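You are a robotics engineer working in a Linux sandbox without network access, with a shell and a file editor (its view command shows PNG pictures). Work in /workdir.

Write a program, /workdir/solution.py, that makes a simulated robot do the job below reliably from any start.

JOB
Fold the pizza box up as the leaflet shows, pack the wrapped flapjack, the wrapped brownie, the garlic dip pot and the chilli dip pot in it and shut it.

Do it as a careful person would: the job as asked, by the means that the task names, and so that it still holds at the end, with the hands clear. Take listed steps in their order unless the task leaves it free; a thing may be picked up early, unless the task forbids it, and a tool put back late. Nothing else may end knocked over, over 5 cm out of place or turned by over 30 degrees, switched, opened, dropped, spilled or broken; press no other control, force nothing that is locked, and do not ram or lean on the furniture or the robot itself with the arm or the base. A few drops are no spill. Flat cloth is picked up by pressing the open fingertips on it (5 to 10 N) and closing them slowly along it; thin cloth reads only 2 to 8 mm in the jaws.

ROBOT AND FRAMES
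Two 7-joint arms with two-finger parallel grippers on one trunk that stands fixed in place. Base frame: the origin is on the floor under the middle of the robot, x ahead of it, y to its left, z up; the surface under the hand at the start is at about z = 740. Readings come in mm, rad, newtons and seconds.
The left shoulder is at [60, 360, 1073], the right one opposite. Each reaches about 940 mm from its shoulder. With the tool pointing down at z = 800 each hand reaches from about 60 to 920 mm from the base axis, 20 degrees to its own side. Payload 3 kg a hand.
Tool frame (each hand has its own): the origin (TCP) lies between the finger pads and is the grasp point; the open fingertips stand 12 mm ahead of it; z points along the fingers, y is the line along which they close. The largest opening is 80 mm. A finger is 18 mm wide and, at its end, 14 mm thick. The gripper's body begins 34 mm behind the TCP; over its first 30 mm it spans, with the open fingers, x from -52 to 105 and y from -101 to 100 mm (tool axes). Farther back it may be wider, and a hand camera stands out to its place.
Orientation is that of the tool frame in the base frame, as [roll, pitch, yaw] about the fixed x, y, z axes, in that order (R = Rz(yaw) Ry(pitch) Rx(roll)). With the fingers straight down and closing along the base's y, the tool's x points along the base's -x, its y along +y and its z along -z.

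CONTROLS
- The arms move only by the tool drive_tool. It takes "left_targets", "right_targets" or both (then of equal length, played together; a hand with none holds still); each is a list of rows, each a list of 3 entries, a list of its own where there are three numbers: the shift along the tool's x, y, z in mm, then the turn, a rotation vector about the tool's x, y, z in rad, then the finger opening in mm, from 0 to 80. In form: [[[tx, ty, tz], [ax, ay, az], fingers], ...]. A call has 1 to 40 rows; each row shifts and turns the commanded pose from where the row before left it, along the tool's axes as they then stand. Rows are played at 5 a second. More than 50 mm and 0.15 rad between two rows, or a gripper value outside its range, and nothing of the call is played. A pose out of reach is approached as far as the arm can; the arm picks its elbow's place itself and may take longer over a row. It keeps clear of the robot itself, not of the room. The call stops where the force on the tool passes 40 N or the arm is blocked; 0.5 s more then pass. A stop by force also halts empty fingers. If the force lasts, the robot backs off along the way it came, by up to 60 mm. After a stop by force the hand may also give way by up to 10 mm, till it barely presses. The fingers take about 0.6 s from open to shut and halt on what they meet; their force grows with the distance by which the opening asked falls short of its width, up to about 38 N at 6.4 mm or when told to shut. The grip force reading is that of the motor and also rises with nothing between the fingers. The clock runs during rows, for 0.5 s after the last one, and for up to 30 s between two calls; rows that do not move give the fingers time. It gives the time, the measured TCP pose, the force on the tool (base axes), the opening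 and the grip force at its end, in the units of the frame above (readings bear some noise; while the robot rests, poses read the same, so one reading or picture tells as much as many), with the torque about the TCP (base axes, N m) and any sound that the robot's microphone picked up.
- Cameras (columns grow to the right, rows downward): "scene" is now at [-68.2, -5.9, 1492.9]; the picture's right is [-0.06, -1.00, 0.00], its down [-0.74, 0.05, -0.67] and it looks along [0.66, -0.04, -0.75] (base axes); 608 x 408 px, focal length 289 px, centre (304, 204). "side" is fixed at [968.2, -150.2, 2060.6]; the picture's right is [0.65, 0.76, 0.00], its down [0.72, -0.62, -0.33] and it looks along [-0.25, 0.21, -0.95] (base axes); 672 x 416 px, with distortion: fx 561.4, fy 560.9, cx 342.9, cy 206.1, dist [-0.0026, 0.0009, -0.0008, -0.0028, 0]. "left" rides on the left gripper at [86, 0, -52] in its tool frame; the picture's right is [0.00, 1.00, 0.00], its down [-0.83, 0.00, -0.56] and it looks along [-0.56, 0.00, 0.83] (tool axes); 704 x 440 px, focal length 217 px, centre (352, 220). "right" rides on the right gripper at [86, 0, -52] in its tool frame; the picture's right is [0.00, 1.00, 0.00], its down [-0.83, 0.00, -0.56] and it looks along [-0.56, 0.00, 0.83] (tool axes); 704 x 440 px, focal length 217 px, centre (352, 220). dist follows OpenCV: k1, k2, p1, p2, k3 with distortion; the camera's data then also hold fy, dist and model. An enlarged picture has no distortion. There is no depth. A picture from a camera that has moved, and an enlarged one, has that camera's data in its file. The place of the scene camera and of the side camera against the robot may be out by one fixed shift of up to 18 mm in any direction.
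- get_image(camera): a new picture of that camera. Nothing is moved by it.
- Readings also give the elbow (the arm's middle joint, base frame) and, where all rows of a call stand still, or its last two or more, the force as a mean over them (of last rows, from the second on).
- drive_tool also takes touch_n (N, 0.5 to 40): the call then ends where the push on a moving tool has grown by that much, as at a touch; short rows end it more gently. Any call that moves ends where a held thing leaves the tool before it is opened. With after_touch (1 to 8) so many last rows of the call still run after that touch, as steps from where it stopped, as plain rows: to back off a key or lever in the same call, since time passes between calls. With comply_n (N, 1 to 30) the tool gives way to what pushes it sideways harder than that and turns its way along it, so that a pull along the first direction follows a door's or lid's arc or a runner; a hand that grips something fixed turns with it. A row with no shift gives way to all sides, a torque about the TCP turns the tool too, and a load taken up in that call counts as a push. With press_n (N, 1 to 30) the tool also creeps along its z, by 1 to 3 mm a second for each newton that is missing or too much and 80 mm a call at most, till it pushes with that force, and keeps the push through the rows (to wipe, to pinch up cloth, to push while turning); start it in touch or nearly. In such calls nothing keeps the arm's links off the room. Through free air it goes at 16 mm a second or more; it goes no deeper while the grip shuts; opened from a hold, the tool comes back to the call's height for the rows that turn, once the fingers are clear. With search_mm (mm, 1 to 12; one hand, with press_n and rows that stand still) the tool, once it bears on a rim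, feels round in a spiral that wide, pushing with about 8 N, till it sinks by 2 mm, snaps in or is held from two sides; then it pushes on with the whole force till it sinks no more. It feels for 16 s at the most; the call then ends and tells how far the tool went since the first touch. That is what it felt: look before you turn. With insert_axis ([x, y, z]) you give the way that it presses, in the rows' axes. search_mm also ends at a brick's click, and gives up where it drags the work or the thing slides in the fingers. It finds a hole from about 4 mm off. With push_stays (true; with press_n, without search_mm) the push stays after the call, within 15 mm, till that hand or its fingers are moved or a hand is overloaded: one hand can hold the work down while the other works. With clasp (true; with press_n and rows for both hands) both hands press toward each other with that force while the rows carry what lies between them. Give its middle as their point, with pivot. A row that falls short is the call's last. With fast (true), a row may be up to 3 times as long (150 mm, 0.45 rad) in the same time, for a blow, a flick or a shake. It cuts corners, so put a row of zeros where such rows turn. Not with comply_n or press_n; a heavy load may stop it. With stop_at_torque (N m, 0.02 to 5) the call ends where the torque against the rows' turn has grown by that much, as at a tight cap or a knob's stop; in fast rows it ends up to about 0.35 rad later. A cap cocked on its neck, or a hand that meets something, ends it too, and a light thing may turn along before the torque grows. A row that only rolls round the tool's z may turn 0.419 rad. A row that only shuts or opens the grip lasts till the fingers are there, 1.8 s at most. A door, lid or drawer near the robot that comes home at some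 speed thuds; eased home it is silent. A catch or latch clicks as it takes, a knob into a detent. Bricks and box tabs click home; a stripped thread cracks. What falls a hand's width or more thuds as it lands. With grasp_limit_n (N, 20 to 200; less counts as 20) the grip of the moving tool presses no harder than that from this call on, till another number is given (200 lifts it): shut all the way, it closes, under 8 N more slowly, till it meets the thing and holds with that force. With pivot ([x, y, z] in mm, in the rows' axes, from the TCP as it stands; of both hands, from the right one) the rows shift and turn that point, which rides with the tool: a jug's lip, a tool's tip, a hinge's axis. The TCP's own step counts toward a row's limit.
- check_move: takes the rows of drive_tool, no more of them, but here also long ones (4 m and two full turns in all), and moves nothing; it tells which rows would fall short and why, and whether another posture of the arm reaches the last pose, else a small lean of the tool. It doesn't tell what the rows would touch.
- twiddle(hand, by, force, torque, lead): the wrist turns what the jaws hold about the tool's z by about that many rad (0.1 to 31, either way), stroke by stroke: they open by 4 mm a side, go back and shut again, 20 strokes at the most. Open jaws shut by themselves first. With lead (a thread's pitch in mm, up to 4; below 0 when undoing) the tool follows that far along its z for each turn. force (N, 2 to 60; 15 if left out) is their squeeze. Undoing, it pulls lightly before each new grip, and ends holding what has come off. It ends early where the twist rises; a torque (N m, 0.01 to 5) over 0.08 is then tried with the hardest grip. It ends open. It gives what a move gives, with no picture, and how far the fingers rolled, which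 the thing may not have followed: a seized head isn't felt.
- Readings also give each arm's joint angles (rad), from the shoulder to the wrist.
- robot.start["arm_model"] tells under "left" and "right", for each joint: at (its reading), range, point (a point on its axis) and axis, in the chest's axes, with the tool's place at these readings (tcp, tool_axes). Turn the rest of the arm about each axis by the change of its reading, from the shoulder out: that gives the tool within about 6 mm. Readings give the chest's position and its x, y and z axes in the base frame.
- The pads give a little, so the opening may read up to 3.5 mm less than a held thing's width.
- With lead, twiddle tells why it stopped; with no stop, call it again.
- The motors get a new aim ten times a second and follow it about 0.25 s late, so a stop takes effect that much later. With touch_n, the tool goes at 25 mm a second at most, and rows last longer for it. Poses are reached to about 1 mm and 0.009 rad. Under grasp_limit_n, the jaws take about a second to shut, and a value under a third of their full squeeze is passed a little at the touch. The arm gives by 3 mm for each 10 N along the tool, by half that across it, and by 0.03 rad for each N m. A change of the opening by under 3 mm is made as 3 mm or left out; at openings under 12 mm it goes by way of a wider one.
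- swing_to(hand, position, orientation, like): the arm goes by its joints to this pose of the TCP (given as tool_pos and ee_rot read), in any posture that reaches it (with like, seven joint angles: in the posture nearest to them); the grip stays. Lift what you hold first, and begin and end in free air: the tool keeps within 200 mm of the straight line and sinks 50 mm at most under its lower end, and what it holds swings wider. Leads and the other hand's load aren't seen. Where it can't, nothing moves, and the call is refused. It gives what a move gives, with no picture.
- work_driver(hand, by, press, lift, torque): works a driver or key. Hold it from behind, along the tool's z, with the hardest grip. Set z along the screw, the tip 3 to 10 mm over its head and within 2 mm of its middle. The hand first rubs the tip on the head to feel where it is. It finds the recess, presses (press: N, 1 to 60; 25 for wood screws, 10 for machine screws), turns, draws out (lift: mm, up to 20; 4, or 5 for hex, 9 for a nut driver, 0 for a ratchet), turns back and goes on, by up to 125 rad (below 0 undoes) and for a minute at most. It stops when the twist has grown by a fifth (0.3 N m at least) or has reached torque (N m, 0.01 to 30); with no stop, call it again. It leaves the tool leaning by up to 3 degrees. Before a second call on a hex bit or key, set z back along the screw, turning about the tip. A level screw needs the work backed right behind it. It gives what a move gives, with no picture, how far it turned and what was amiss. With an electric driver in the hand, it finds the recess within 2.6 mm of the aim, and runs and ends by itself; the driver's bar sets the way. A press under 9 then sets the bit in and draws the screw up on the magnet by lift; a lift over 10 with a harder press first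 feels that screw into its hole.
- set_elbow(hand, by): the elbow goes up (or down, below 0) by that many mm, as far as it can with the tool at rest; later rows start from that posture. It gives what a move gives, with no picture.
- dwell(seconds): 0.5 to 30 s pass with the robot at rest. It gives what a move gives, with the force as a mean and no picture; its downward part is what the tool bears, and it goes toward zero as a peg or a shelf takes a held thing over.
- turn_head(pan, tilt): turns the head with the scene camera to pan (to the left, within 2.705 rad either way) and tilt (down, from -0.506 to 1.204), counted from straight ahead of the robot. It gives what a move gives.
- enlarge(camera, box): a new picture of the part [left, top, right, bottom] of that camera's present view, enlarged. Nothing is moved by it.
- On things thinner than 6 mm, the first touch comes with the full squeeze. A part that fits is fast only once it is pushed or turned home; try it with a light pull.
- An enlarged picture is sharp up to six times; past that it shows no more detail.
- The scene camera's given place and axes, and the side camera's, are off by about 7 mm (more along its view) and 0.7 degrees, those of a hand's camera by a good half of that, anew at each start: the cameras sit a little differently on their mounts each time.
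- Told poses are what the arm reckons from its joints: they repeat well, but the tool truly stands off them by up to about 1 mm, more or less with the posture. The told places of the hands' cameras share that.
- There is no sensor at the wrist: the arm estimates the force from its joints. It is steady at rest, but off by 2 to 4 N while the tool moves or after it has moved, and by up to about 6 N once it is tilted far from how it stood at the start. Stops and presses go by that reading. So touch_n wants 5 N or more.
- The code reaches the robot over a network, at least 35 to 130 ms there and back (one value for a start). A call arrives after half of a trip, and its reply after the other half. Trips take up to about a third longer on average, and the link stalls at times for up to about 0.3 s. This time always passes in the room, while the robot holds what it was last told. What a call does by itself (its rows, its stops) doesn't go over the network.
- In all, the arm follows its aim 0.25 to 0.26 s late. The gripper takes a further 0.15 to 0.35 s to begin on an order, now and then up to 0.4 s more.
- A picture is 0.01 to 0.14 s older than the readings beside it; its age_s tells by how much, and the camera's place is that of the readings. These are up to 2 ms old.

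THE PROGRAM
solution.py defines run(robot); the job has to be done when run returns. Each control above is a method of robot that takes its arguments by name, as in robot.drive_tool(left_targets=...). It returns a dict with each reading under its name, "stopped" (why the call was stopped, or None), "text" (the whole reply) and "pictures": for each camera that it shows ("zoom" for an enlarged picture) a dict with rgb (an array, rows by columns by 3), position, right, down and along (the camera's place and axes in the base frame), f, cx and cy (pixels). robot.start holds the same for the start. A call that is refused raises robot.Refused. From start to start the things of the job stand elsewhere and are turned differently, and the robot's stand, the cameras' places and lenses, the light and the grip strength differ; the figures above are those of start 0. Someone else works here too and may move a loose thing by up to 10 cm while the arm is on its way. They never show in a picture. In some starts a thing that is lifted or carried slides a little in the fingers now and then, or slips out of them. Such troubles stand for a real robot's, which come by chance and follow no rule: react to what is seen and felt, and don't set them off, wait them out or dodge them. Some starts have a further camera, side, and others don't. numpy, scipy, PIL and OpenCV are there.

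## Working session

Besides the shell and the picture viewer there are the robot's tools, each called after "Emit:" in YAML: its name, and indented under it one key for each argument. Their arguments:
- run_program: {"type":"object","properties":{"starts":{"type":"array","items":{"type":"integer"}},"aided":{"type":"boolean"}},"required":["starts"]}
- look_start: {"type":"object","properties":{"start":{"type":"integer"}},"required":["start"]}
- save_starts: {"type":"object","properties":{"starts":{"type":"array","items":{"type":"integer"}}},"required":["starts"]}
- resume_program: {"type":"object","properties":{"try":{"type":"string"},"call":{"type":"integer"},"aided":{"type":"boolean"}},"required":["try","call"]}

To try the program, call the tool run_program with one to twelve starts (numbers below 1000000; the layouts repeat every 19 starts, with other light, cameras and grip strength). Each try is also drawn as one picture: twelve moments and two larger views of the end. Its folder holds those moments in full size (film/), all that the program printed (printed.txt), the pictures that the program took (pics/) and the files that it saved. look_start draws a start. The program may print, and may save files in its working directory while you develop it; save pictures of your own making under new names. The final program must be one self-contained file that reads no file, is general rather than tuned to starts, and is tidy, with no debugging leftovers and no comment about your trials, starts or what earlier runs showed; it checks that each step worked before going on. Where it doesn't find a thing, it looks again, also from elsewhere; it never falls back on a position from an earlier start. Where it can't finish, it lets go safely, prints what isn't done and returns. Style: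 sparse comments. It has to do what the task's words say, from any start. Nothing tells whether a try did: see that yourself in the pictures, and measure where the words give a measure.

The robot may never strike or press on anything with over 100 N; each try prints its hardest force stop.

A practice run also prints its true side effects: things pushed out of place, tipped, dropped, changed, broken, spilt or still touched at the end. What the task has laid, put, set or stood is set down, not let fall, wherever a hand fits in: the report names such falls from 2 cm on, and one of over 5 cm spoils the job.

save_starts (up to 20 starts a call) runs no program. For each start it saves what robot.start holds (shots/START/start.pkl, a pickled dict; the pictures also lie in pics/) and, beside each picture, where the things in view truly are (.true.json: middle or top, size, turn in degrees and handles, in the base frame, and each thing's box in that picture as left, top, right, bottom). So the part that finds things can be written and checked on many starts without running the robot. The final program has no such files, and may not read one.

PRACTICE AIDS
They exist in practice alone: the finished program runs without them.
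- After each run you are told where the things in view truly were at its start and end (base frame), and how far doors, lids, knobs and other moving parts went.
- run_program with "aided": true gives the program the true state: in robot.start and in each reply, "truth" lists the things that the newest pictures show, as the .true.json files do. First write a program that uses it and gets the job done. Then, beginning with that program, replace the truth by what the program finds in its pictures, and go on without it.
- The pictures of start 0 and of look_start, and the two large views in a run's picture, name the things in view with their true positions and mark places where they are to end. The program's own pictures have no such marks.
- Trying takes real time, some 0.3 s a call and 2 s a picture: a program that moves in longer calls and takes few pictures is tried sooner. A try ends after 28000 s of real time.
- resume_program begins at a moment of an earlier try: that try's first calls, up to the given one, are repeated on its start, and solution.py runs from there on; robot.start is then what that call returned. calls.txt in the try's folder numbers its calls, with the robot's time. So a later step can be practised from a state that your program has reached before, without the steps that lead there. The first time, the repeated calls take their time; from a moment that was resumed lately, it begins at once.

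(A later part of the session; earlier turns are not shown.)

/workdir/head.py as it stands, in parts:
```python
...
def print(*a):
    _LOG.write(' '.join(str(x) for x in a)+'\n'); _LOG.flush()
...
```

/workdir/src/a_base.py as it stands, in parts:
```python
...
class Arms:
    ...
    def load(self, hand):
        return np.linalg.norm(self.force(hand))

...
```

```bash
cd /workdir && cat lib0.py lib1.py ops2.py ops3.py
```

```text
import numpy as np, cv2, pickle
from scipy.spatial.transform import Rotation as Rot
from PIL import Image
np.set_printoptions(precision=1,suppress=True,linewidth=200)
A=np.array
def rv(v): return Rot.from_rotvec(np.asarray(v,float)).as_matrix()
def rvec(R): return Rot.from_matrix(R).as_rotvec()
def Rx(d): return rv([np.radians(d),0,0])
def Ry(d): return rv([0,np.radians(d),0])
def Rz(d): return rv([0,0,np.radians(d)])
def unit(v): v=np.asarray(v,float); return v/np.linalg.norm(v)
def frame(z,x):
    z=unit(z); x=np.asarray(x,float); x=unit(x-z*(x@z)); return np.column_stack([x,np.cross(z,x),z])
DOWN=np.diag([-1.,1,-1])
class Bot:
    def __init__(s,robot):
        s.robot=robot; s.r=robot.start; s.cmd={}; s.grip={}; s.n=0
        for h in ('left','right'):
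            s.cmd[h]=s.pose(h); s.grip[h]=float(np.clip(round(s.r[h+'_opening']),0,80))
    def pose(s,h): return A(s.r[h+'_tool_pos'],float),Rot.from_euler('xyz',s.r[h+'_ee_rot']).as_matrix()
    def force(s,h): return A(s.r.get(h+'_mean force',s.r[h+'_ft_force']))
    def rows(s,h,way,step,turn):
        p,R=s.cmd[h]; g=s.grip[h]; out=[]
        for w in way:
            q=p if w[0] is None else A(w[0],float); Q=R if len(w)<2 or w[1] is None else w[1]
            g2=g if len(w)<3 or w[2] is None else w[2]
            v=rvec(R.T@Q); n=max(1,int(np.ceil(max(np.linalg.norm(q-p)/step,np.linalg.norm(v)/turn)-1e-6)))
            for i in range(n):
                Ri=R@rv(v*i/n)
                out.append([(Ri.T@(q-p)/n).tolist(),(v/n).tolist(),float(g2)])
            p,R,g=q,Q,g2
        return out,(p,R),g
    def go(s,left=None,right=None,step=40,turn=.12,log=None,**kw):
        rows={};end={}
        for h,w in (('left',left),('right',right)):
            if w is not None: rows[h],end[h],s.grip[h]=s.rows(h,w,step,turn)
        n=max(len(v) for v in rows.values())
        for h in rows: rows[h]+=[[[0,0,0],[0,0,0],float(s.grip[h])]]*(n-len(rows[h]))
        for i in range(0,n,40):
            s.r=s.robot.drive_tool(**{h+'_targets':v[i:i+40] for h,v in rows.items()},**kw)
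            if s.r['stopped']: break
        for h in rows:
            s.cmd[h]=s.pose(h) if s.r['stopped'] or 'press_n' in kw or 'comply_n' in kw else end[h]
        extra=[l for l in s.r['text'].split('\n') if not l.startswith(('t:','left_','right_','chest','head','left joints','right joints','stops so far'))]
        if log is not None or extra or s.r['stopped']:
            print(f"[{s.r['t']}]",log or '',*[f"{h[0]} {s.loc(s.pose(h)[0])} err{s.pose(h)[0]-end[h][0]} F{s.force(h)} o{s.r[h+'_opening']}" for h in rows],s.r['stopped'] or '',extra or '')
        if any('out of reach' in e for e in extra): raise RuntimeError(str(extra))
        return s.r['stopped']
    def loc(s,p): return p
    def swing(s,h,p,R,**kw):
        s.r=s.robot.swing_to(hand=h,position=list(map(float,p)),orientation=Rot.from_matrix(R).as_euler('xyz').tolist(),**kw); s.cmd[h]=s.pose(h)
    def pic(s,cam,name=None):
        r=s.robot.get_image(camera=cam); p=r['pictures'][cam]; s.truth=r.get('truth')
        if name: Image.fromarray(p['rgb']).save(name+'.png')
        return p
    def zoom(s,cam,box,name=None):
        r=s.robot.enlarge(camera=cam,box=[float(b) for b in box]); p=r['pictures']['zoom']; s.truth=r.get('truth')
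        if name: Image.fromarray(p['rgb']).save(name+'.png')
        return p
def project(c,P):
    d=np.asarray(P,float)-c['position']; z=d@c['along']
    return np.stack([c['cx']+c['f']*(d@c['right'])/z,c['cy']+c['f']*(d@c['down'])/z],-1)
import numpy as np, cv2
from scipy.spatial.transform import Rotation as Rot
from PIL import Image
np.set_printoptions(precision=1,suppress=True,linewidth=200)
A=np.array
def rv(v): return Rot.from_rotvec(np.asarray(v,float)).as_matrix()
def rvec(R): return Rot.from_matrix(R).as_rotvec()
def Rx(d): return rv([np.radians(d),0,0])
def Ry(d): return rv([0,np.radians(d),0])
def Rz(d): return rv([0,0,np.radians(d)])
def sin(d): return np.sin(np.radians(d))
def cos(d): return np.cos(np.radians(d))
def unit(v): v=np.asarray(v,float); return v/np.linalg.norm(v)
def wrap(d): return (d+180)%360-180
DOWN=np.diag([-1.,1,-1])
HANDS=('left','right'); OTHER={'left':'right','right':'left'}
TIP=(0,0,12)
def T(head,lean=0,toward=None):
    R=Rz(head+180)@DOWN
    if toward is None: toward=head
    return Rz(toward)@Ry(lean)@Rz(-toward)@R
def project(c,P):
    d=np.asarray(P,float)-c['position']; z=d@c['along']
    return np.stack([c['cx']+c['f']*(d@c['right'])/z,c['cy']+c['f']*(d@c['down'])/z],-1)
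class Frame:
    def __init__(s,o,yaw): s.o=A(o,float); s.yaw=yaw; s.R=Rz(yaw)
    def pt(s,p): return s.o+np.asarray(p,float)@s.R.T
    def loc(s,P): return (np.asarray(P,float)-s.o)@s.R
    def sub(s,x,y,yaw=0): return Frame(s.pt((x,y,0)),s.yaw+yaw)
    def __call__(s,p,R,g=None,at=TIP):
        R=s.R@R
        return (s.pt(p)-R@A(at,float),R,g)
STILL=[(None,None,None)]
class Bot:
    def __init__(s,robot):
        s.robot=robot; s.r=robot.start; s.cmd={}; s.grip={}; s.n=0; s.F=Frame((0,0,0),0)
        for h in HANDS:
            s.cmd[h]=s.pose(h); s.grip[h]=float(np.clip(round(s.r[h+'_opening']),0,80))
    def pose(s,h): return A(s.r[h+'_tool_pos'],float),Rot.from_euler('xyz',s.r[h+'_ee_rot']).as_matrix()
    def point(s,h,at=TIP): p,R=s.pose(h); return p+R@A(at,float)
    def force(s,h): return A(s.r.get(h+'_mean force',s.r[h+'_ft_force']))
    def rows(s,h,way,step,turn):
        p,R=s.cmd[h]; g=s.grip[h]; out=[]
        for q,Q,g2 in way:
            q=p if q is None else q; Q=R if Q is None else Q; g=g if g2 is None else g2
            v=rvec(R.T@Q); n=max(1,int(np.ceil(max(np.linalg.norm(q-p)/step,np.linalg.norm(v)/turn)-1e-6)))
            out+=[[((R@rv(v*i/n)).T@(q-p)/n).tolist(),(v/n).tolist(),float(g)] for i in range(n)]
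            p,R=q,Q
        return out,(p,R),g
    def go(s,ways,step=45,turn=.145,log=None,**kw):
        rows={};end={}
        for h,w in ways.items(): rows[h],end[h],s.grip[h]=s.rows(h,w,step,turn)
        n=max(len(v) for v in rows.values())
        for h in rows: rows[h]+=[[[0,0,0],[0,0,0],float(s.grip[h])]]*(n-len(rows[h]))
        for i in range(0,n,40):
            s.n+=1; s.r=s.robot.drive_tool(**{h+'_targets':v[i:i+40] for h,v in rows.items()},**kw)
            jlog(s.n,s.r)
            if s.r['stopped']: break
        for h in rows:
            s.cmd[h]=s.pose(h) if s.r['stopped'] or 'press_n' in kw or 'comply_n' in kw else end[h]
        extra=[l for l in s.r['text'].split('\n') if not l.startswith(('t:','left_','right_','chest','head','left joints','right joints','stops so far'))]
        if log is not None or extra or s.r['stopped']:
            print(f"[{s.n} {s.r['t']}]",log or '',*[f"{h[0]} {s.F.loc(s.point(h))} e{(s.pose(h)[0]-end[h][0])@s.F.R} F{s.force(h)@s.F.R} o{s.r[h+'_opening']:.0f}" for h in rows],*[f"({h[0]} F{s.force(h)@s.F.R})" for h in HANDS if h not in rows and np.linalg.norm(s.force(h))>7],(s.r['stopped'] or '')[:90],extra or '',angles(s))
        if any('out of reach' in e for e in extra): raise RuntimeError(str(extra))
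        return s.r['stopped']
    def wait(s,t): s.n+=1; s.r=s.robot.dwell(seconds=t)
    def pic(s,cam,name=None):
        s.n+=1; r=s.robot.get_image(camera=cam); p=r['pictures'][cam]; s.r['truth']=r.get('truth')
        if name: Image.fromarray(p['rgb']).save(name+'.png')
        return p
    def zoom(s,cam,box,name=None):
        s.n+=1; r=s.robot.enlarge(camera=cam,box=[float(b) for b in box]); p=r['pictures']['zoom']; s.r['truth']=r.get('truth')
        if name: Image.fromarray(p['rgb']).save(name+'.png')
        return p
    def press(s,h,n=26):
        p,R=s.cmd[h]; z=s.F.o[2]+3-(p+R@TIP)[2]
        s.go({h:[(p+[0,0,z+3],R,None)]+[(p+[0,0,z-k],R,None) for k in np.linspace(-1,n/2.4,int(n/5)+2)]+STILL*2},step=5,log='press')
        for _ in range(3):
            lack=n-s.force(h)[2]
            if abs(lack)<3.5 or 'FAKE' in globals(): break
            s.go({h:[(s.cmd[h][0]-[0,0,np.clip(lack/2.3,-4,4)],R,None)]+STILL*2},log='press')
    def rise(s,hands,z):
        way={}
        for h in hands:
            p,R=s.cmd[h]; up=max(0,z-(p+R@TIP)[2])
            way[h]=[(p+[0,0,up*.4],R,None),(p+[0,0,up],R,None)]
        s.go(way)
        for h in hands:
            if np.linalg.norm(s.pose(h)[0]-s.cmd[h][0])>2: print('resync',h,s.pose(h)[0]-s.cmd[h][0]); s.cmd[h]=s.pose(h)
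    def turnway(s,h,goal):
        """waypoints to the goal, turning the way the wrist can go"""
        (p,R),(q,Q,g)=s.cmd[h],goal; mid=115 if h=='left' else 245
        a,b=[mid+wrap(np.degrees(np.arctan2(-M[0,1],M[1,1]))+180-mid) for M in(R,Q)]
        if abs(a-b)<120: return [goal]
        return [((p+q)/2,T((a+b)/2),g),goal]
SH={'left side':'Ls','right side':'Rs','left front ear':'Lfe','right front ear':'Rfe','left back ear':'Lbe','right back ear':'Rbe','front wall':'Fw','wall top':'Top','inner wall':'In','back wall':'Bw','lid':'Lid','left lid wing':'Lw','right lid wing':'Rw','lid flap':'Fl'}
LAST={}
def angles(b,all=False):
    o=[]
    for t in b.r.get('truth') or []:
        k=SH.get(t['name'][10:])
        if k and (abs(t['now']-LAST.get(k,0))>.7 or all): o.append(f"{k}={t['now']}"); LAST[k]=t['now']
        if t['name']=='pizza box':
            v=(*t['centre'],t['yaw'],t['tilt'])
            if all or np.abs(A(v)-LAST.get('box',0)).max()>1.5: o.append(str(v)); LAST['box']=A(v)
    return ' '.join(o)
def true_box(b):
    if 'FAKE' in globals() and 'box' in LAST and b.n: return b.F
    t=[t for t in b.r['truth'] if t['name']=='pizza box'][0]
    b.F=Frame((*t['centre'][:2],740),t['yaw']); LAST.setdefault('box',A((*t['centre'],t['yaw'],t['tilt'])))
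    return b.F
def view(b,name,cam='side',at=(0,0,20),size=200):
    c=CAMS.get(cam) or b.pic(cam)
    if cam=='side': CAMS[cam]=c
    P=b.F.pt(at); u,v=project(c,P); w=c['f']*size/((P-c['position'])@c['along']); H,Wd=c['rgb'].shape[:2]
    b.zoom(cam,[max(0,u-w),max(0,v-w*.62),min(Wd,u+w),min(H,v+w*.62)],name)
CAMS={}
def near(b,name,cam,at,size):
    c=b.pic(cam); P=b.F.pt(at); u,v=project(c,P); w=c['f']*size/((P-c['position'])@c['along']); H,Wd=c['rgb'].shape[:2]
    b.zoom(cam,[max(0,u-w),max(0,v-w*.62),min(Wd,u+w),min(H,v+w*.62)],name)
FINGER=A([[x*(8.7+.04*k),y*(14+.22*k),12-k] for x in(1,-1) for y in(1,-1) for k in range(0,46,3)])
def part(b,name): return ([t['now'] for t in b.r['truth'] if t['name']=='pizza box '+name] or [None])[0]
def travel(b,goals,z=75):
    """lift, cross over, and come down on the goals"""
    b.rise(list(goals),740+z); way={}
    for h,(p,R,g) in goals.items():
        top=p+[0,0,max(0,740+z-(p+R@TIP)[2])]
        way[h]=b.turnway(h,(top,R,g))+[(p,R,g)]
    b.go(way)
def hold(b,h,goal,others={},n=20,z=75):
    travel(b,{h:goal,**others},z); b.press(h,n); return true_box(b)
def prise(b,F,worker,w,m,N,top,da=3.5):
    at=(-8.5,40*m,12); R0=T(10*m); d=N/2.6
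    P=lambda x,z:F((x,0,z),R0,80,at)
    b.go({worker:[P(w+6,4),P(w+5,-2),P(w,-2),P(w-d,-2)]+STILL},step=5,log='push')
    for _ in range(4):
        lack=N-(b.force(worker)@F.R)[0]
        if lack<2 or 'FAKE' in globals(): break
        d+=min(4,lack/1.7)
        b.go({worker:[P(w-d,-2)]+STILL*2},log=f'push {d:.1f}')
    b.go({worker:[P((w-d)*cos(a),(w-.6*d)*sin(a)) for a in np.arange(da,top+.1,da)]},log='lift')
    return d
def fold(b,crease,worker,w,m,holdat,top,hold_s=4):
    """crease: x, y, heading in the box frame"""
    holder=OTHER[worker]; at=(-8.5,40*m,12); R0=T(10*m); R1=Ry(20)@R0
    F=b.F.sub(*crease)
    F=hold(b,holder,F((holdat,0,8),T(180,18),0),{worker:F((w+12,0,12),R0,80,at)}).sub(*crease)
    P=lambda a,r,R=R0,dz=0:F((r*cos(a),0,r*sin(a)+dz),R,80,at)
    d=prise(b,F,worker,w,m,20,35)
    b.go({worker:[P(25,w),P(15,w+6),P(0,w+6,dz=3)]},step=12,log='off')
    r=w-7; d*=.7
    way=[P(0,w+1,dz=-1),P(0,w-d/2,dz=-1),P(0,w-d,dz=-1)]+[P(a,w-d,dz=-1) for a in (6,12,18)]+[P(a,w-e,Ry(k)@R0,dz) for a,k,e,dz in((26,2,d,-3),(34,6,d*.8,-5),(43,11,5,-6),(52,16,4,-6))]+[P(a,r,R1) for a in np.linspace(62,top,7)]
    b.go({worker:way},log='over')
    while top<170 and 'FAKE' not in globals():
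        top+=4; b.go({worker:[P(top,r,R1)]+STILL*2},log=f'more {top}')
        if np.linalg.norm(b.force(worker))>19: break
    b.wait(hold_s); print(angles(b))
    b.go({worker:[P(a,r,R1) for a in np.linspace(top-15,65,4)]+[F((r+5,0,w),R1,80,at)]},log='back')
def ear(b,F,worker,e,top=160,hold=4):
    """F: origin at the foot of the ear's crease, x outward; the ear points along e*y"""
    R=T(90*e,20); H=(FINGER-TIP)@R.T; H=H[H[:,2]<24]
    def P(a,gap=0):
        d=A([-sin(a),e*cos(a)]); n=A([cos(a),e*sin(a)]); off=-(H[:,:2]@n).min()+1.4+gap
        return F((*(A([6,0])+33*d+off*n),16),R,0)
    travel(b,{worker:P(-15,8)},65)
    b.go({worker:[P(a) for a in np.linspace(-15,top,10)]},log='ear'); b.wait(hold); print(angles(b))
    b.go({worker:[P(top-20),P(top-45),P(top-70,3)]},log='back')
def carry(b,h,goal,side=1,Y=0,head=90):
    """pinch a side wall and slide the box to the goal"""
    F=true_box(b); W=lambda F,g,z=16,x=91.5:F((side*x,Y,z),T(head),g)
    travel(b,{h:W(F,40,x=95)},80)
    b.go({h:[W(F,0,x=93)]+STILL*2},log='pinch')
    turn=wrap(goal.yaw-F.yaw); k=int(abs(turn)/8)+2
    b.go({h:[W(Frame(F.o+(goal.o-F.o)*u,F.yaw+turn*u),0) for u in np.linspace(0,1,k)]},step=25,log='carry')
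    b.go({h:[W(goal,40)]+STILL*2},log='open'); b.F=goal; b.rise([h],740+80); true_box(b)
def sides(b):
    true_box(b)
    fold(b,(91.5,-72,0),'left',39.3,-1,-116,140)
    fold(b,(-91.5,-72,180),'right',39.3,1,-116,140)
    b.rise(HANDS,880)
def ears(b):
    for worker,e in (('left',1),('right',-1)):
        F=true_box(b)
        F=hold(b,OTHER[worker],F((0,-45*e,8),T(-90*e,12),0),{worker:F((0,140*e,75),T(90*e,20),0)},12)
        ear(b,F.sub(91.5,93.3*e),worker,e); ear(b,F.sub(-91.5,93.3*e,180),worker,-e)
def roll(b,h='right'):
    F=true_box(b).sub(20,-96.5,90); R=T(90); s=np.sign((R@[0,1,0])[0])
    def P(v,z,lean=25,g=0,back=0): return F((v,0,z),Ry(-lean)@R,g,(0,s*(g/2+back),12))
    travel(b,{h:P(-50,62,20,back=14)},100)
    b.go({h:[P(v,z,back=14) for v,z in((-20,62),(0,66),(14,66),(28,58))]},step=10,log='up'); view(b,'v2')
    for v,z,lean in((28,44,25),(32,33,20),(27,24,14),(19,17,7),(12,14,3)):
        b.go({h:[P(v,z,lean,(v+1.5)/cos(lean))]+STILL},step=6,log='down')
    b.go({h:[F((3.4,0,14),R,0)]+STILL*3},log='pinch'); print(b.r['right_finger_force'])
    b.go({h:[F((3.4,0,14),R,30)]+STILL*3},log='open')
    b.go({h:[F((3.4,0,50),R,30),P(-40,100,15)]},log='off'); view(b,'v3')
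def drag(b,h,to,at=(0,0),head=0,n=12):
    F=b.F; R=T(head)
    travel(b,{h:F((*at,8),R,0)},75); b.press(h,n)
    p,Q=b.cmd[h]; d=A([*to,740])-F.o
    b.go({h:[(p+d,Q,0)]},step=6,log='drag')
    b.rise([h],740+75); b.F=Frame(F.o+d,F.yaw); true_box(b); print(b.F.o,b.F.yaw)
def pitch(b,h,side,Y,hingeY,deg,hold=3,head=90):
    F=true_box(b); s=np.sign(hingeY)
    def W(a,g,x=91.5,dz=0):
        M=Rx(-s*a); c=A([0,hingeY,0]); return F(c+M@(A([side*x,Y,14])-c)+[0,0,dz],M@T(head),g)
    travel(b,{h:W(0,40,95)},80)
    b.go({h:[W(0,0,93)]+STILL*2},log='pinch')
    b.go({h:[W(0,0)]+[W(a,0,dz=-1) for a in np.linspace(0,deg,int(deg/5)+1)[1:]]},log='pitch'); b.wait(hold); view(b,'v0',size=300); print(angles(b,True))
    b.go({h:[W(a,0) for a in np.linspace(deg,0,int(deg/6)+1)[1:]]},log='back')
    b.go({h:[W(0,40)]+STILL*2},log='open'); b.rise([h],740+80); true_box(b)
def front(b,h='right'):
    w=83.5; F=true_box(b); at=(-8.7,0,12); E=F.sub(-20,-96.5,-90); R0=T(0,10)
    E=hold(b,OTHER[h],F((30,62,8),T(90,18),0),{h:E((w+12,0,12),R0,0,at)},18).sub(-20,-96.5,-90)
    Q=lambda x,z:E((x,0,z),R0,0,at)
    a0=part(b,'front wall')
    if a0<4: return
    b.go({h:[Q(w+3,3),Q(w-4,3)]},step=6,log='touch')
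    for a in (30,45,60,75): b.go({h:[Q(w*cos(k)-4,w*sin(k)-16) for k in (a-7.5,a)]},step=8,log=f'up {a}')
    for x,z in((0,68),(-12,68),(-25,65),(-34,55),(-40,42),(-44,34),(-44,27),(-42,22)):
        b.go({h:[Q(x,z)]},step=8,log=f'over {x} {z}')
        if np.linalg.norm(b.force(h))>14: break
    b.wait(3); view(b,'v1')
    b.go({h:[Q(-44,35),Q(-38,60),Q(-25,80),Q(0,100)]},step=15,log='back')
```

```bash
cd /workdir && cat e7.py e8.py ops4.py ops5.py; cat mk.sh head.py
```

```text
def roll(b,h='right',X=-49):
    E=b.F.sub(X,-96.5,-90)
    def P(x,z,g=50,lean=0): return E((x,0,z),T(-90,lean,0),g,(0,g/2,12))
    travel(b,{h:P(80,60)},95)
    b.go({h:[P(x,z) for x,z in((62,58),(45,68),(30,77),(15,81))]},step=10,log='up')
    for a in (20,40,55): b.go({h:[P(14-41*sin(k)+1.4*cos(k),40.5+41*cos(k)+1.4*sin(k),50,k/6) for k in(a-10,a)]},step=8,log=f'top {a}')
    b.go({h:[P(-31,55,50,12)]},step=6,log='slide')
    b.go({h:[P(-39.5,40,50,12)]},step=6,log='flat')
    for a in (15,30,45,55,65,75,85):
        x,z=-6.8-32.5*cos(a)-1.4*sin(a),40.5-32.5*sin(a)+1.4*cos(a)-np.interp(a,(55,75),(4,0)); lean=12*max(0,1-a/65)
        b.go({h:[P(x,z,(2.5-x+(3 if a<20 else 0))/cos(lean),lean)]},step=6,log=f'down {a}')
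        if np.linalg.norm(b.force(h))>28: break
    b.go({h:[E((-3.4,0,9),T(-90),0)]+STILL*2},log='pinch'); print(b.r['right_finger_force'],b.r['right_opening'])
    b.go({h:[E((-3.4,0,9),T(-90),30)]+STILL*2},log='open')
    b.go({h:[E((-3.4,0,50),T(-90),30),E((90,0,130),T(-90),30)]},log='off'); view(b,'v1',at=(0,-60,20),size=150)
def run(robot):
    b=Bot(robot); true_box(b); h='right'
    if 'FAKE' in globals():
        b.F=Frame((523,172,740),15); travel(b,{'left':b.F((30,62,4),T(90,18),0),'right':b.F((-20,-105,65),T(-90,10),0)})
    roll(b); print(angles(b,True))
def run(robot):
    b=Bot(robot); true_box(b); h='right'; E=b.F.sub(-48,-96.5,-90)
    P=lambda x,z,lean=0,g=0:E((x,0,z),T(-90,lean,0),g,(0,0,4))
    b.rise(['left'],800); b.go({'left':[b.F((30,220,100),T(90,18),80)]})
    for lean in (4,8,12,16,20):
        b.go({h:[P(-3.4,21.5-lean*.08,-lean)]+STILL*2},log=f'roll {lean}'); print(b.r['right_finger_force'],b.r['right_opening'],b.r['right_ft_torque'])
        if part(b,'wall top')>84: break
    b.go({h:[P(-3.4,20,-lean,30)]+STILL},log='open')
    b.go({h:[P(-3.4,60,0,30),P(90,130,0,30)]},log='off'); b.wait(3); print(angles(b,True))
class Panel(Frame):
    """the lid, addressed by the coordinates it has in the flat blank"""
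    def __init__(s,F,wall,lid):
        s.R=F.R@Rx(wall+lid); s.o=F.pt(A([0,96.5,1.4])+Rx(wall)@[0,39.1,0])-s.R@[0,135.6,1.4]
def slide(b,h,goal,X=0,head=0):
    """pinch the front wall and slide the box to the goal"""
    F=true_box(b); W=lambda F,g:F((X,-93.1,16),T(head),g)
    travel(b,{h:W(F,40)},80); b.go({h:[W(F,0)]+STILL*2},log='pinch')
    turn=wrap(goal.yaw-F.yaw); k=int(abs(turn)/8)+2
    b.go({h:[W(Frame(F.o+(goal.o-F.o)*u,F.yaw+turn*u),0) for u in np.linspace(0,1,k)]},step=25,log='carry'); b.F=goal
def backwall(b,h,head=0,top=90):
    F=b.F; c=A([0,96.5,0])
    def W(a,g=0,dz=0): M=Rx(-a); return F(c+M@(A([0,-93.1,16])-c)+[0,0,dz],M@T(head),g)
    b.go({h:[W(a,dz=1.4*sin(a)-1) for a in np.linspace(0,top,13)[1:]]},log='pitch'); b.wait(3); print(angles(b))
    b.go({h:[W(a) for a in np.linspace(top,0,13)[1:]]},log='back')
    b.go({h:[W(0,40)]+STILL},log='open'); b.rise([h],740+90)
def lidframe(b):
    if 'FAKE' in globals(): return Panel(b.F,50,0)
    true_box(b); return Panel(b.F,LAST['Bw'],LAST.get('Lid',0))
def edge(L,X,Y,g,head=0): return L((X,Y,1.4),Rx(-90)@T(head),g)
def wing(b,L,e,h='right',top=160,rho=15,Y=270):
    R=T(-90,rho,90-90*e); at=(0,-40*e,12)
    P=lambda x,z:L((e*(86.5+x),Y,1.4+z),R,80,at)
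    E=lambda a,d:P(31.5*cos(a)-8*sin(rho)-d*cos(rho),31.5*sin(a)-8*cos(rho)+d*sin(rho))
    Q=lambda a,r=25:P(r*cos(a)+1.4*sin(a),r*sin(a)-1.4*cos(a))
    b.go({h:b.turnway(h,P(50,70))+[E(0,-8)]},log='near')
    b.go({h:[E(0,0),E(0,3)]+STILL},step=4,log='touch')
    for A0 in((8,16,24),(34,46,58,70)): b.go({h:[E(a,3) for a in A0]},log=f'wing {A0[-1]}')
    for A0 in((90,105,120),(135,150),(top,)): b.go({h:[Q(a) for a in A0]},log=f'wing {A0[-1]}')
    for z in (5,2,-1,-4,-7):
        b.go({h:[P(-24,z)]+STILL},log=f'flat {z}')
        if np.linalg.norm(b.force(h))>14: break
    b.wait(1); print(angles(b))
    b.go({h:[Q(top),Q(top-25),Q(top-50),Q(top-75,27),P(15,45),P(15,80)]},log='back')
def wings(b,h='left',head=0):
    L=lidframe(b); p,R=b.cmd[h]
    b.go({h:[(p+[0,0,230],R,50)]+b.turnway(h,edge(L,50,400,50,head))})
    for e in (1,-1):
        b.go({h:[edge(L,50*e,370,50,head),edge(L,50*e,305,50,head)]}); b.go({h:[edge(L,50*e,305,0,head)]+STILL},log='pinch')
        wing(b,L,e); view(b,f'v{e+1}',at=(0,150,100),size=220)
        b.go({h:[edge(L,50*e,305,50,head)]+STILL},log='open'); L=lidframe(b)
def flap(b,h='left',head=0,top=112):
    L=lidframe(b); c=A([0,318.3,1.4])
    def W(a,g=0,r=12): M=Rx(a); return L(c+M@[0,r,0],M@Rx(-90)@T(head),g)
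    b.go({h:[W(0,50)]}); b.go({h:[W(0)]+STILL},log='pinch')
    b.go({h:[W(a) for a in np.linspace(0,top,15)[1:]]},log='flap'); b.wait(4); print(angles(b))
    b.go({h:[W(a) for a in np.linspace(top,66,7)[1:]]},log='back')
    b.go({h:[W(66,24)]+STILL+[W(66,24,60)]},log='off')
def overbend(b,h='left',head=180,g1=9):
    L=lidframe(b)
    P=lambda Y,z,g,t=0:L((0,Y,z),Rx(-90-t)@T(head),g,(0,-g/2*cos(head-180),12))
    b.go({h:[L((0,350,90),Rx(-70)@T(head),34),P(375,34,34),P(345,22,34)]},log='near')
    for Y in (325,319,313): b.go({h:[P(Y,22,34)]},step=5,log=f'push {Y}')
    b.go({h:[P(313,22,23)]+STILL},log='close')
    for Y in (305,296):
        b.go({h:[P(Y,22,23)]},step=5,log='push')
        if np.linalg.norm(b.force(h))>15: raise RuntimeError('jam')
    b.go({h:[P(293,g1,g1,0)]+STILL*2},log='squeeze'); b.wait(2); print(angles(b))
    b.go({h:[P(293,24,26,0),P(293,40,46,0)]+STILL+[P(350,40,46,0)]},log='off'); b.rise([h],740+220)
def thing(b,name): return [t for t in b.r['truth'] if t['name']==name][0]
def pack(b,name,w,spot,jaw=None,h='right'):
    b.pic('side'); t=thing(b,name); x,y,a=spot; F=true_box(b)
    yaw=t['yaw'] if jaw is None else jaw
    head=270+((yaw-270+90)%180-90); to=head+((F.yaw+a-head+90)%180-90)
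    I=Frame((*t['centre'][:2],750),0)
    travel(b,{h:I((0,0,6),T(head),w+14)},110)
    b.go({h:[(None,None,0)]+STILL*2},log='grip '+name,grasp_limit_n=20); print(b.r[h+'_finger_force'],b.r[h+'_opening']); g=b.r[h+'_opening']
    b.rise([h],740+75); b.wait(.5); print(b.force(h))
    P=lambda z,g:F((x,y,z),T(to-F.yaw),g)
    b.go({h:b.turnway(h,P(75,0))+[P(20,0)]},log='over')
    b.go({h:[P(9,0)]+STILL},step=4,log='down')
    b.go({h:[P(9,g+8)]+STILL*2},log='open')
    b.go({h:[P(75,g+8)]},log='up')
def shut(b,h='left',head=180):
    F=true_box(b); o=OTHER[h]; Z=Frame((0,0,0),0); s=cos(head-180)
    def Q(w,l,lean,Y=296,dz=0): return F(Panel(Z,w,l).pt((0,Y,dz)),T(head,lean,90),0,(0,-14*s,12))
    R=T(270,18); W=lambda g,z=24:F((-91.5,-58,z),R,g); travel(b,{o:W(20)},90)
    b.go({o:[W(0)]+STILL},log='hold')
    def V(l,g=80,r=70,lean=26,dy=0):
        k=14*(90-l>lean); return F(Panel(Z,90,l).pt((0,135.6+r+k,0))+[0,dy,0],T(head,lean,90),g,(0,-(g/2+k)*s,12))
    b.go({h:[Q(35,0,30,400),Q(24,0,53,350),Q(24,0,53,305)]},log='behind')
    b.go({h:[Q(w,0,np.interp(w,(40,90),(53,45)),305) for w in range(32,91,7)]+[Q(90,l,45,305) for l in(8,16,24,32)]},log='lid')
    b.go({h:[V(33,0,140,42),V(34,0,105,38),V(35,40,70,34),V(35,80,70,32)]+STILL},step=20,log='slide')
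    b.go({o:[W(20)]+STILL},log='open'); R=T(270,20)
    b.go({o:[F((-91.5,-72,70),R,20),F((-60,-190,80),R,0),F((0,-170,55),R,0)]},log='leave')
    if b.go({h:[V(l,lean=np.interp(l,(35,60),(32,26)),dy=np.interp(l,(35,70),(0,3))) for l in(42,49,56,63,69,74)]+STILL},log='down'): raise RuntimeError
    view(b,'v0',at=(0,-40,40),size=180)
    P=lambda Y,z=48:F((0,Y,z),R,0,(-8.7,0,12))
    b.go({o:[P(-115)]},log='near')
    for Y in (-100,-92,-86,-81): b.go({o:[P(Y)]},step=5,log=f'tuck {Y}')
    for l in (77,80,83): b.go({h:[V(l,dy=3)]+STILL},log=f'lower {l}')
    view(b,'v1',at=(0,-40,40),size=180)
    b.go({o:[P(-100),P(-120,75)]},step=12,log='out')
    b.go({o:[P(-60,80),P(-60,62)]},log='over')
    for z in (56,50,46,43): b.go({o:[P(-60,z)]},step=4,log=f'press {z}')
    b.go({h:[V(65,dy=12),F((0,120,130),T(head,25,90),80)]},log='left off')
    b.wait(4); print(angles(b,True))
    b.go({o:[P(-60,55)]},step=4,log='up'); b.go({o:[P(-60,120),P(-200,150)]},log='up')
    for k in range(4): b.wait(8); print(angles(b,True))
    view(b,'v2',at=(0,0,40),size=180)
#!/bin/bash
cat "$@" > solution.py
_LOG=open('log.txt','w'); _JL=open('joints.txt','w')
def print(*a):
    _LOG.write(' '.join(str(x) for x in a)+'\n'); _LOG.flush()
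def jlog(n,r):
    if 'left_joint angles' in r: _JL.write(' '.join(map(str,[n,*r['left_joint angles'],*r['right_joint angles'],r['left_opening'],r['right_opening']]))+'\n'); _JL.flush()
```

```bash
cd /workdir && cat fake.py kin.py; cat topmap.py; cat rect.py; cat lay.py
```

```text
"""kinematic dry run of solution.py: reach, joint margins, hand-hand and hand-table clearance"""
import sys,pickle,json,glob,os,copy
exec(open('lib0.py').read()); exec(open('kin.py').read())
from scipy.spatial import cKDTree
def boxpts(lo,hi,d=8):
    ax=[np.linspace(l,h,max(2,int((h-l)/d)+1)) for l,h in zip(lo,hi)]
    G=np.stack(np.meshgrid(*ax,indexing='ij'),-1); m=np.zeros(G.shape[:3],bool)
    m[[0,-1]]=True;m[:,[0,-1]]=True;m[:,:,[0,-1]]=True
    return G[m]
def cyl(c,a,r,l0,l1,d=10):
    a=unit(a);u=unit(np.cross(a,[.3,.5,.8]));v=np.cross(a,u);o=[]
    for l in np.linspace(l0,l1,int(abs(l1-l0)/d)+2):
        for t in np.linspace(0,6.283,int(6.283*r/d),endpoint=False): o.append(c+a*l+r*(u*np.cos(t)+v*np.sin(t)))
    return A(o)
BODY=np.vstack([boxpts((-20,-101,-44),(20,100,-34)),boxpts((-27,-103,-105),(27,100,-44)),boxpts((-52,-15,-76),(-30,15,-38)),
   boxpts((-14,-15,-14),(14,15,14),5)@Ry(-34).T+A([92,0,-62]),boxpts((30,-6,-92),(85,6,-66)),cyl(A([0,0,0.]),[0,0,1],44,-105,-160)])
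def fingers(g):
    o=[]
    for z,th,w in ((12,14,8.7),(6,14.5,9),(0,15.5,9),(-6,17,9),(-13,19,9.5),(-20,22,10),(-27,24,10.5),(-34,26,10.5)):
        for s in(1,-1):
            for y in np.linspace(0,th,4):
                for x in(-w,0,w):o.append([x,s*(g/2+y),z])
    return A(o)
def armpts(arm,q):
    p,R,P,X=arm.fk(q);z=R[:,2];w=P[5];t=p-207*z;e=P[3];f=X[4]*np.sign(X[4]@(w-e));y=-X[5] if arm.h=='left' else X[5]
    o=[(t+z*l,46) for l in(-45,-20,5,30,55)]+[(w+(t-w)*.5,50)]+[(w+y*l,50) for l in(-5,25,55,82)]
    o+=[(w+y*85-f*l,36) for l in(40,75,110,145)]+[(w+y*50-f*180,45)]+[(w-f*l,58) for l in(215,250,290,330)]
    return o+[(e+X[3]*l,62) for l in(-60,0,60)]
class Fake:
    class Refused(Exception): pass
    def __init__(s,n,quiet=False):
        s.start=pickle.load(open(f'shots/{n}/start.pkl','rb'));T={}
        for f in glob.glob(f'shots/{n}/pics/*.true.json'):
            for t in json.load(open(f))['things']: T[t['name']]=t
        s.start['truth']=list(T.values()); s.t=0; s.n=0; s.quiet=quiet; s.issues=[]
        s.arm={h:Arm(s.start,h) for h in('left','right')}; s.q={h:A(s.start[h+'_joint angles']) for h in s.arm}
        for h,v in zip(s.arm,os.environ.get('SW','0,0').split(',')): s.q[h]=s.arm[h].swivel(s.q[h],float(v))
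        s.low=np.full(4,999.)
        s.cmd={h:s.arm[h].fk(s.q[h])[:2] for h in s.arm}; s.g={h:80 for h in s.arm}
    def reply(s,**k):
        r={'stopped':None,'text':'','t':round(s.t,1),'pictures':{},'truth':[dict(t,now=50) if 'now' in t else t for t in s.start['truth']]}
        for h in s.arm:
            p,R=s.cmd[h]; r[h+'_tool_pos']=p.tolist(); r[h+'_ee_rot']=Rot.from_matrix(R).as_euler('xyz').tolist(); r[h+'_ft_force']=[0,0,0]; r[h+'_opening']=s.g[h]; r[h+'_joint angles']=s.q[h].tolist(); r[h+'_finger_force']=0; r[h+'_ft_torque']=[0,0,0]
        r.update(k); return r
    def clear(s):
        H={};S={}
        for h in s.arm:
            p,R=s.cmd[h]; H[h]=np.vstack([BODY,fingers(s.g[h])])@R.T+p; S[h]=armpts(s.arm[h],s.q[h])
        K={h:cKDTree(H[h]) for h in H}
        hh=K['left'].query(H['right'],distance_upper_bound=150)[0].min()
        ha=min(K[a].query(c)[0]-r for a,b in(('left','right'),('right','left')) for c,r in S[b])
        aa=min(np.linalg.norm(c-d)-r-u for c,r in S['left'] for d,u in S['right'])
        tb=min(min(H[h][:len(BODY),2].min(),min(c[2]-r for c,r in S[h])) for h in H)-740
        return A([min(hh,150),ha,aa,tb])
    def drive_tool(s,left_targets=None,right_targets=None,**kw):
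        rows={h:v for h,v in(('left',left_targets),('right',right_targets)) if v}; n=len(list(rows.values())[0]); s.n+=1
        assert 1<=n<=40
        we={h:0 for h in rows};wm={h:(9,0) for h in rows};c=np.full(4,999.)
        for i in range(n):
            for h in rows:
                d,a,g=rows[h][i]; p,R=s.cmd[h]; assert np.linalg.norm(d)<=50 and np.linalg.norm(a)<=(.419 if abs(a[0])+abs(a[1])+np.linalg.norm(d)<1e-9 else .15) and 0<=g<=80
                s.cmd[h]=(p+R@A(d),R@rv(a)); s.g[h]=g
                s.q[h],e,m=s.arm[h].ik(*s.cmd[h],s.q[h],12); we[h]=max(we[h],e); q=s.q[h]
                wm[h]=min(wm[h],(m,1+np.argmin(np.minimum(q-s.arm[h].lo,s.arm[h].hi-q))))
            if i%2==0 or i==n-1: c=np.minimum(c,s.clear())
        s.t+=n*.2+.6; s.low=np.minimum(s.low,c)
        bad=max(we.values())>2 or c[0]<15 or c[1]<10 or c[2]<5 or c[3]<4 or min(m[0] for m in wm.values())<.08
        f=sys._getframe(1); ls=[]
        while f and f.f_code.co_filename=='solution.py': ls.append(f'{f.f_code.co_name}:{f.f_lineno}'); f=f.f_back
        msg=f"{'!!' if bad else '  '} call {s.n} {'<'.join(ls[1:4])} "+' '.join(f"{h[0]}: err {we[h]:.0f} j{wm[h][1]} {wm[h][0]:.2f}" for h in rows)+f' hh,ha,aa,table {c.round(0)}'
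        if bad: s.issues.append(msg)
        if (bad and s.quiet<2) or not s.quiet: sys.stdout.write(msg+'\n')
        return s.reply()
    def swing_to(s,hand,position,orientation,like=None):
        s.n+=1; s.t+=3; s.cmd[hand]=(A(position),Rot.from_euler('xyz',orientation).as_matrix()); s.q[hand],e,m=s.arm[hand].ik(*s.cmd[hand],A(like),40); assert e<2; return s.reply()
    def dwell(s,seconds): s.t+=seconds; return s.reply()
    def turn_head(s,**k): return s.reply()
    def get_image(s,camera): return s.reply(pictures={camera:s.start['pictures'][camera]})
    def enlarge(s,camera,box): return s.reply(pictures={'zoom':s.start['pictures'][camera]})
if __name__=='__main__':
    src=open('solution.py').read(); os.makedirs('/tmp/fk',exist_ok=True)
    for n in sys.argv[1].split(','):
        os.chdir('/workdir'); f=Fake(int(n),quiet=len(sys.argv)<3); os.chdir('/tmp/fk'); G={'FAKE':True}; exec(compile(src,'solution.py','exec'),G); G['run'](f); print(n,'time',round(f.t),'calls',f.n,'low',f.low.round(),'issues',len(f.issues))
class Arm:
    def __init__(s,start,h):
        m=start['arm_model'][h]; C=A(start['chest axes']).T; o=A(start['chest position'])
        s.h=h; s.at=A(m['at']); s.lo,s.hi=A(m['range']).T
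        s.pt=A(m['point'])@C.T+o; s.ax=A([unit(a) for a in A(m['axis'])@C.T])
        s.p0=C@A(m['tcp'])+o; s.R0=Rot.from_matrix(C@A(m['tool_axes']).T).as_matrix()
        s.K=A([[[0,-a[2],a[1]],[a[2],0,-a[0]],[-a[1],a[0],0]] for a in s.ax]); s.K2=s.K@s.K
    def fk(s,q):
        R=np.eye(3); t=np.zeros(3); P=np.empty((7,3)); X=np.empty((7,3)); d=q-s.at
        E=np.eye(3)+np.sin(d)[:,None,None]*s.K+(1-np.cos(d))[:,None,None]*s.K2
        for i in range(7):
            P[i]=R@s.pt[i]+t; X[i]=R@s.ax[i]; R=R@E[i]; t=P[i]-R@s.pt[i]
        return R@s.p0+t,R@s.R0,P,X
    def ik(s,p,R,q,n=30):
        q=A(q,float); mid=(s.lo+s.hi)/2; half=(s.hi-s.lo)/2
        for k in range(n):
            p1,R1,P,X=s.fk(q); e=np.r_[(p-p1)/300,rvec(R@R1.T)]
            J=np.vstack([np.cross(X,p1-P).T/300,X.T]); Ji=J.T@np.linalg.inv(J@J.T+1e-4*np.eye(6))
            u=(q-mid)/half; g=-np.sign(u)*np.clip(abs(u)-.9,0,1)
            dq=Ji@e+(g-Ji@(J@g))*(k<n-4); q=np.clip(q+dq*min(1,.4/(abs(dq).max()+1e-9)),s.lo,s.hi)
            if np.linalg.norm(e)<3e-4: break
        p1,R1,P,X=s.fk(q)
        return q,np.linalg.norm(p-p1)+300*np.linalg.norm(rvec(R@R1.T)),np.minimum(q-s.lo,s.hi-q).min()
    def swivel(s,q,by):
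        """move along the arm's self-motion; positive turns joint 3 up"""
        p,R,_,_=s.fk(q)
        for _ in range(int(abs(by)/.05)):
            p1,_,P,X=s.fk(q); n=np.linalg.svd(np.vstack([np.cross(X,p1-P).T/300,X.T]))[2][-1]
            q=s.ik(p,R,q+n*np.sign(n[2]*by)*.05,5)[0]
        return q
import pickle,numpy as np,cv2
from PIL import Image
outs=[]
for s in range(19):
    st=pickle.load(open(f'shots/{s}/start.pkl','rb')); c=st['pictures']['scene']
    ys,xs=np.meshgrid(np.arange(900,-500,-3.5),np.arange(1100,100,-3.5))
    P=np.stack([xs,ys,740+0*xs],-1)-c['position']
    z=P@c['along'];u=c['cx']+c['f']*(P@c['right'])/z;v=c['cy']+c['f']*(P@c['down'])/z
    o=cv2.remap(c['rgb'],u.astype('f4'),v.astype('f4'),cv2.INTER_CUBIC)
    for x in range(200,1100,100):
        for y in range(-400,900,100): cv2.circle(o,(int((900-y)/3.5),int((1100-x)/3.5)),2 if (y==0 or x==500) else 1,(0,0,255),-1)
    cv2.putText(o,str(s),(5,20),0,.7,(255,255,0),2)
    outs.append(o)
outs.append(outs[0]*0)
Image.fromarray(np.vstack([np.hstack(outs[i:i+5]) for i in range(0,20,5)])).save('v/a.png')
import json,numpy as np,cv2
from PIL import Image
outs=[]
for n,y0,y1 in (('003',-200,150),('007',100,380)):
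    c=json.load(open(f'runs/004_start16/pics/{n}_zoom.json')); im=np.array(Image.open(f'runs/004_start16/pics/{n}_zoom.png'))
    a=np.radians(8);S=3
    ys,xs=np.meshgrid(np.arange(y0*S,y1*S)/S,np.arange(-150*S,150*S)/S)
    P=np.stack([574+xs*np.cos(a)-ys*np.sin(a),161+xs*np.sin(a)+ys*np.cos(a),743+0*xs],-1)-c['position']
    z=P@c['along'];u=c['cx']+c['f']*(P@c['right'])/z;v=c['cy']+c['f']*(P@c['down'])/z
    o=cv2.remap(im,u.astype('f4'),v.astype('f4'),cv2.INTER_CUBIC)
    for y in range(y0,y1,10):
        cv2.line(o,((y-y0)*S,0),((y-y0)*S,12 if y%50 else 25),(255,0,0))
        if y%50==0: cv2.putText(o,str(y),((y-y0)*S,38),0,.5,(255,0,0))
    for x in range(-150,150,10):
        cv2.line(o,(0,(x+150)*S),(12 if x%50 else 25,(x+150)*S),(255,0,0))
    outs.append(o)
Image.fromarray(np.hstack(outs)).save('v/rect.png')
import numpy as np, itertools
from scipy.optimize import differential_evolution as de
def rect(x,y,t,l,w):
    c,s=np.cos(t),np.sin(t); return np.array([[x+c*a-s*b,y+s*a+c*b] for a,b in((l/2,w/2),(-l/2,w/2),(-l/2,-w/2),(l/2,-w/2))])
def pd(p,R):
    c=R.mean(0);u=R[0]-R[1];v=R[0]-R[3];l,w=np.linalg.norm(u),np.linalg.norm(v)
    q=np.abs([(p-c)@u/l,(p-c)@v/w])-[l/2,w/2]; return np.linalg.norm(np.maximum(q,0))+min(q.max(),0)
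def rr(P,Q):
    best=-1e9
    for R in(P,Q):
        for d in(R[0]-R[1],R[0]-R[3]):
            d=d/np.linalg.norm(d);a,b=P@d,Q@d;best=max(best,a.min()-b.max(),b.min()-a.max())
    return best
def dist(a,b):
    if a.ndim==1 and b.ndim==1: return np.linalg.norm(a-b)-53
    if a.ndim==1: return pd(a,b)-26.5
    if b.ndim==1: return pd(b,a)-26.5
    return rr(a,b)
def score(v,t0,t1):
    th=[t0,t1,v[8],v[9]];S=[];m=[]
    for i,(l,w) in enumerate(((100,42),(75,46),(53,53),(53,53))):
        x,y=v[2*i:2*i+2];o=rect(x,y,th[i],l,w) if i<2 else np.array([x,y]);B=o if i<2 else rect(x,y,0,53,53)
        m+=[82-np.abs(B[:,0]).max(),B[:,1].min()+81,88-B[:,1].max()]+[dist(o,p) for p in S]
        for s in(1,-1):
            n=np.array([-np.sin(th[i]),np.cos(th[i])])*s
            F=rect(*(np.array([x,y])+n*(w/2+11.5)),th[i],20,23);G=rect(*(np.array([x,y])+n*(w/2+10.5)),th[i],19,21)
            m+=[90.1-np.abs(F[:,0]).max(),F[:,1].min()+88.3,91.9-F[:,1].max()]+[dist(G,p) for p in S]
        S.append(o)
    return -min(m)
for t0,t1 in itertools.product((0,np.pi/2),repeat=2):
    r=min((de(score,[(-60,60)]*8+[(-1.6,1.6)]*2,args=(t0,t1),seed=k,maxiter=130,popsize=8,tol=1e-3,polish=False) for k in range(2)),key=lambda r:r.fun)
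    print(np.degrees([t0,t1]),round(-r.fun,1),r.x[:8].round(),np.degrees(r.x[8:]).round(),flush=True)
```

```bash
cd /workdir && python3 topmap.py && ls shots/7/pics && ls runs | tail -60 && cat shots/7/pics/000_scene.json; python3 -c "
import json
d=json.load(open('shots/7/pics/000_scene.true.json'))
for t in d['things']: print(t)
print([k for k in d])
"
```

```text
000_left.json
000_left.png
000_left.true.json
000_right.json
000_right.png
000_right.true.json
000_scene.json
000_scene.png
000_scene.true.json
000_side.json
000_side.png
000_side.true.json
002_start2
003_start2
004_start16
005_start16
006_start16
007_start16
008_start16
009_start16
010_start16
011_start16
012_start16
013_start16
014_start16
015_start13
016_start13
017_start13
018_start13
019_start13
020_start13
021_start13
022_start13
023_start13
024_start13
025_start7
026_start7
027_start7
028_start7
029_start13
030_start13
031_start13
032_start13
033_start7
034_start7
035_start7
036_start7
037_start7
038_start7
039_start7
040_start7
041_start7
042_start7
043_start7
044_start7
045_start7
046_start7
047_start7
048_start7
049_start7
050_start7
051_start7
{"position": [-70.3, 6.2, 1490.2], "right": [0.0661, -0.9978, 0.0], "down": [-0.7636, -0.0506, -0.6437], "along": [0.6423, 0.0426, -0.7653], "f": 275.3, "cx": 304.0, "cy": 204.0, "age_s": 0.079}{'name': 'pizza box', 'centre': [605.0, 203.0, 741.0], 'size': [183.0, 193.0, 3.0], 'yaw': 90.0, 'tilt': 0, 'foot_top_z': [740.0, 743.0], 'box': [232, 179, 290, 220]}
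{'name': 'wrapped flapjack', 'centre': [553.0, -177.0, 761.0], 'size': [100.0, 42.0, 22.0], 'yaw': -30.0, 'tilt': 0, 'foot_top_z': [750.0, 772.0], 'box': [356, 198, 380, 224]}
{'name': 'pizza box inside', 'top': [603.0, 203.0, 743.0], 'size': [156.0, 156.0], 'yaw': 90.0}
{'name': 'wrapped brownie', 'centre': [591.0, -110.0, 763.0], 'size': [75.0, 46.0, 26.0], 'yaw': -30.0, 'tilt': 0, 'foot_top_z': [750.0, 776.0], 'box': [338, 191, 359, 212]}
{'name': 'garlic dip pot', 'centre': [476.0, -226.0, 765.0], 'size': [53.0, 53.0, 30.0], 'yaw': -30.0, 'tilt': 0, 'foot_top_z': [750.0, 780.0], 'box': [378, 220, 395, 237]}
{'name': 'chilli dip pot', 'centre': [549.0, -268.0, 765.0], 'size': [53.0, 53.0, 30.0], 'yaw': -30.0, 'tilt': 0, 'foot_top_z': [750.0, 780.0], 'box': [388, 204, 404, 220]}
{'name': 'pizza box back wall', 'centre': [488.0, 202.0, 741.0], 'moves': 'turns', 'axis': [0.0, 1.0, 0.0], 'pivot': [508.0, 202.0, 741.0], 'now': 0.0, 'shut_open': [90.0, 0.0], 'box': [229, 217, 284, 230]}
{'name': 'pizza box left back ear', 'centre': [489.0, 91.0, 741.0], 'handles': [[473.0, 99.0, 741.0]], 'moves': 'turns', 'axis': [0.0, 1.0, 0.0], 'pivot': [512.0, 91.0, 741.0], 'now': 0.0, 'shut_open': [90.0, 0.0], 'box': [284, 219, 295, 231]}
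{'name': 'pizza box left side', 'centre': [605.0, 92.0, 741.0], 'moves': 'turns', 'axis': [-1.0, 0.0, 0.0], 'pivot': [605.0, 111.0, 741.0], 'now': 0.0, 'shut_open': [90.0, 0.0], 'box': [284, 181, 300, 220]}
{'name': 'pizza box right back ear', 'centre': [489.0, 313.0, 741.0], 'handles': [[472.0, 309.0, 741.0]], 'moves': 'turns', 'axis': [0.0, 1.0, 0.0], 'pivot': [511.0, 314.0, 741.0], 'now': 0.0, 'shut_open': [90.0, 0.0], 'box': [220, 216, 231, 228]}
{'name': 'pizza box right side', 'centre': [604.0, 314.0, 741.0], 'moves': 'turns', 'axis': [1.0, 0.0, 0.0], 'pivot': [604.0, 294.0, 741.0], 'now': 0.0, 'shut_open': [90.0, 0.0], 'box': [221, 179, 244, 217]}
{'name': 'pizza box lid', 'centre': [377.0, 202.0, 741.0], 'moves': 'turns', 'axis': [0.0, 1.0, 0.0], 'pivot': [469.0, 202.0, 741.0], 'now': 0.0, 'shut_open': [90.0, 0.0], 'box': [215, 226, 282, 280]}
{'name': 'pizza box left lid wing', 'centre': [375.0, 100.0, 741.0], 'handles': [[367.0, 92.0, 741.0]], 'moves': 'turns', 'axis': [-1.0, 0.0, 0.0], 'pivot': [378.0, 115.0, 741.0], 'now': 0.0, 'shut_open': [90.0, 0.0], 'box': [274, 231, 289, 278]}
{'name': 'pizza box front wall', 'centre': [721.0, 203.0, 741.0], 'moves': 'turns', 'axis': [0.0, -1.0, 0.0], 'pivot': [701.0, 203.0, 741.0], 'now': -0.0, 'shut_open': [90.0, 0.0], 'box': [244, 172, 291, 181]}
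{'name': 'pizza box right lid wing', 'centre': [374.0, 304.0, 741.0], 'handles': [[366.0, 312.0, 741.0]], 'moves': 'turns', 'axis': [1.0, 0.0, 0.0], 'pivot': [377.0, 289.0, 741.0], 'now': 0.0, 'shut_open': [90.0, 0.0], 'box': [207, 228, 230, 274]}
{'name': 'pizza box left front ear', 'centre': [722.0, 92.0, 741.0], 'handles': [[741.0, 100.0, 741.0]], 'moves': 'turns', 'axis': [0.0, -1.0, 0.0], 'pivot': [698.0, 91.0, 741.0], 'now': 0.0, 'shut_open': [90.0, 0.0], 'box': [291, 173, 300, 182]}
['time_s', 'things']
```

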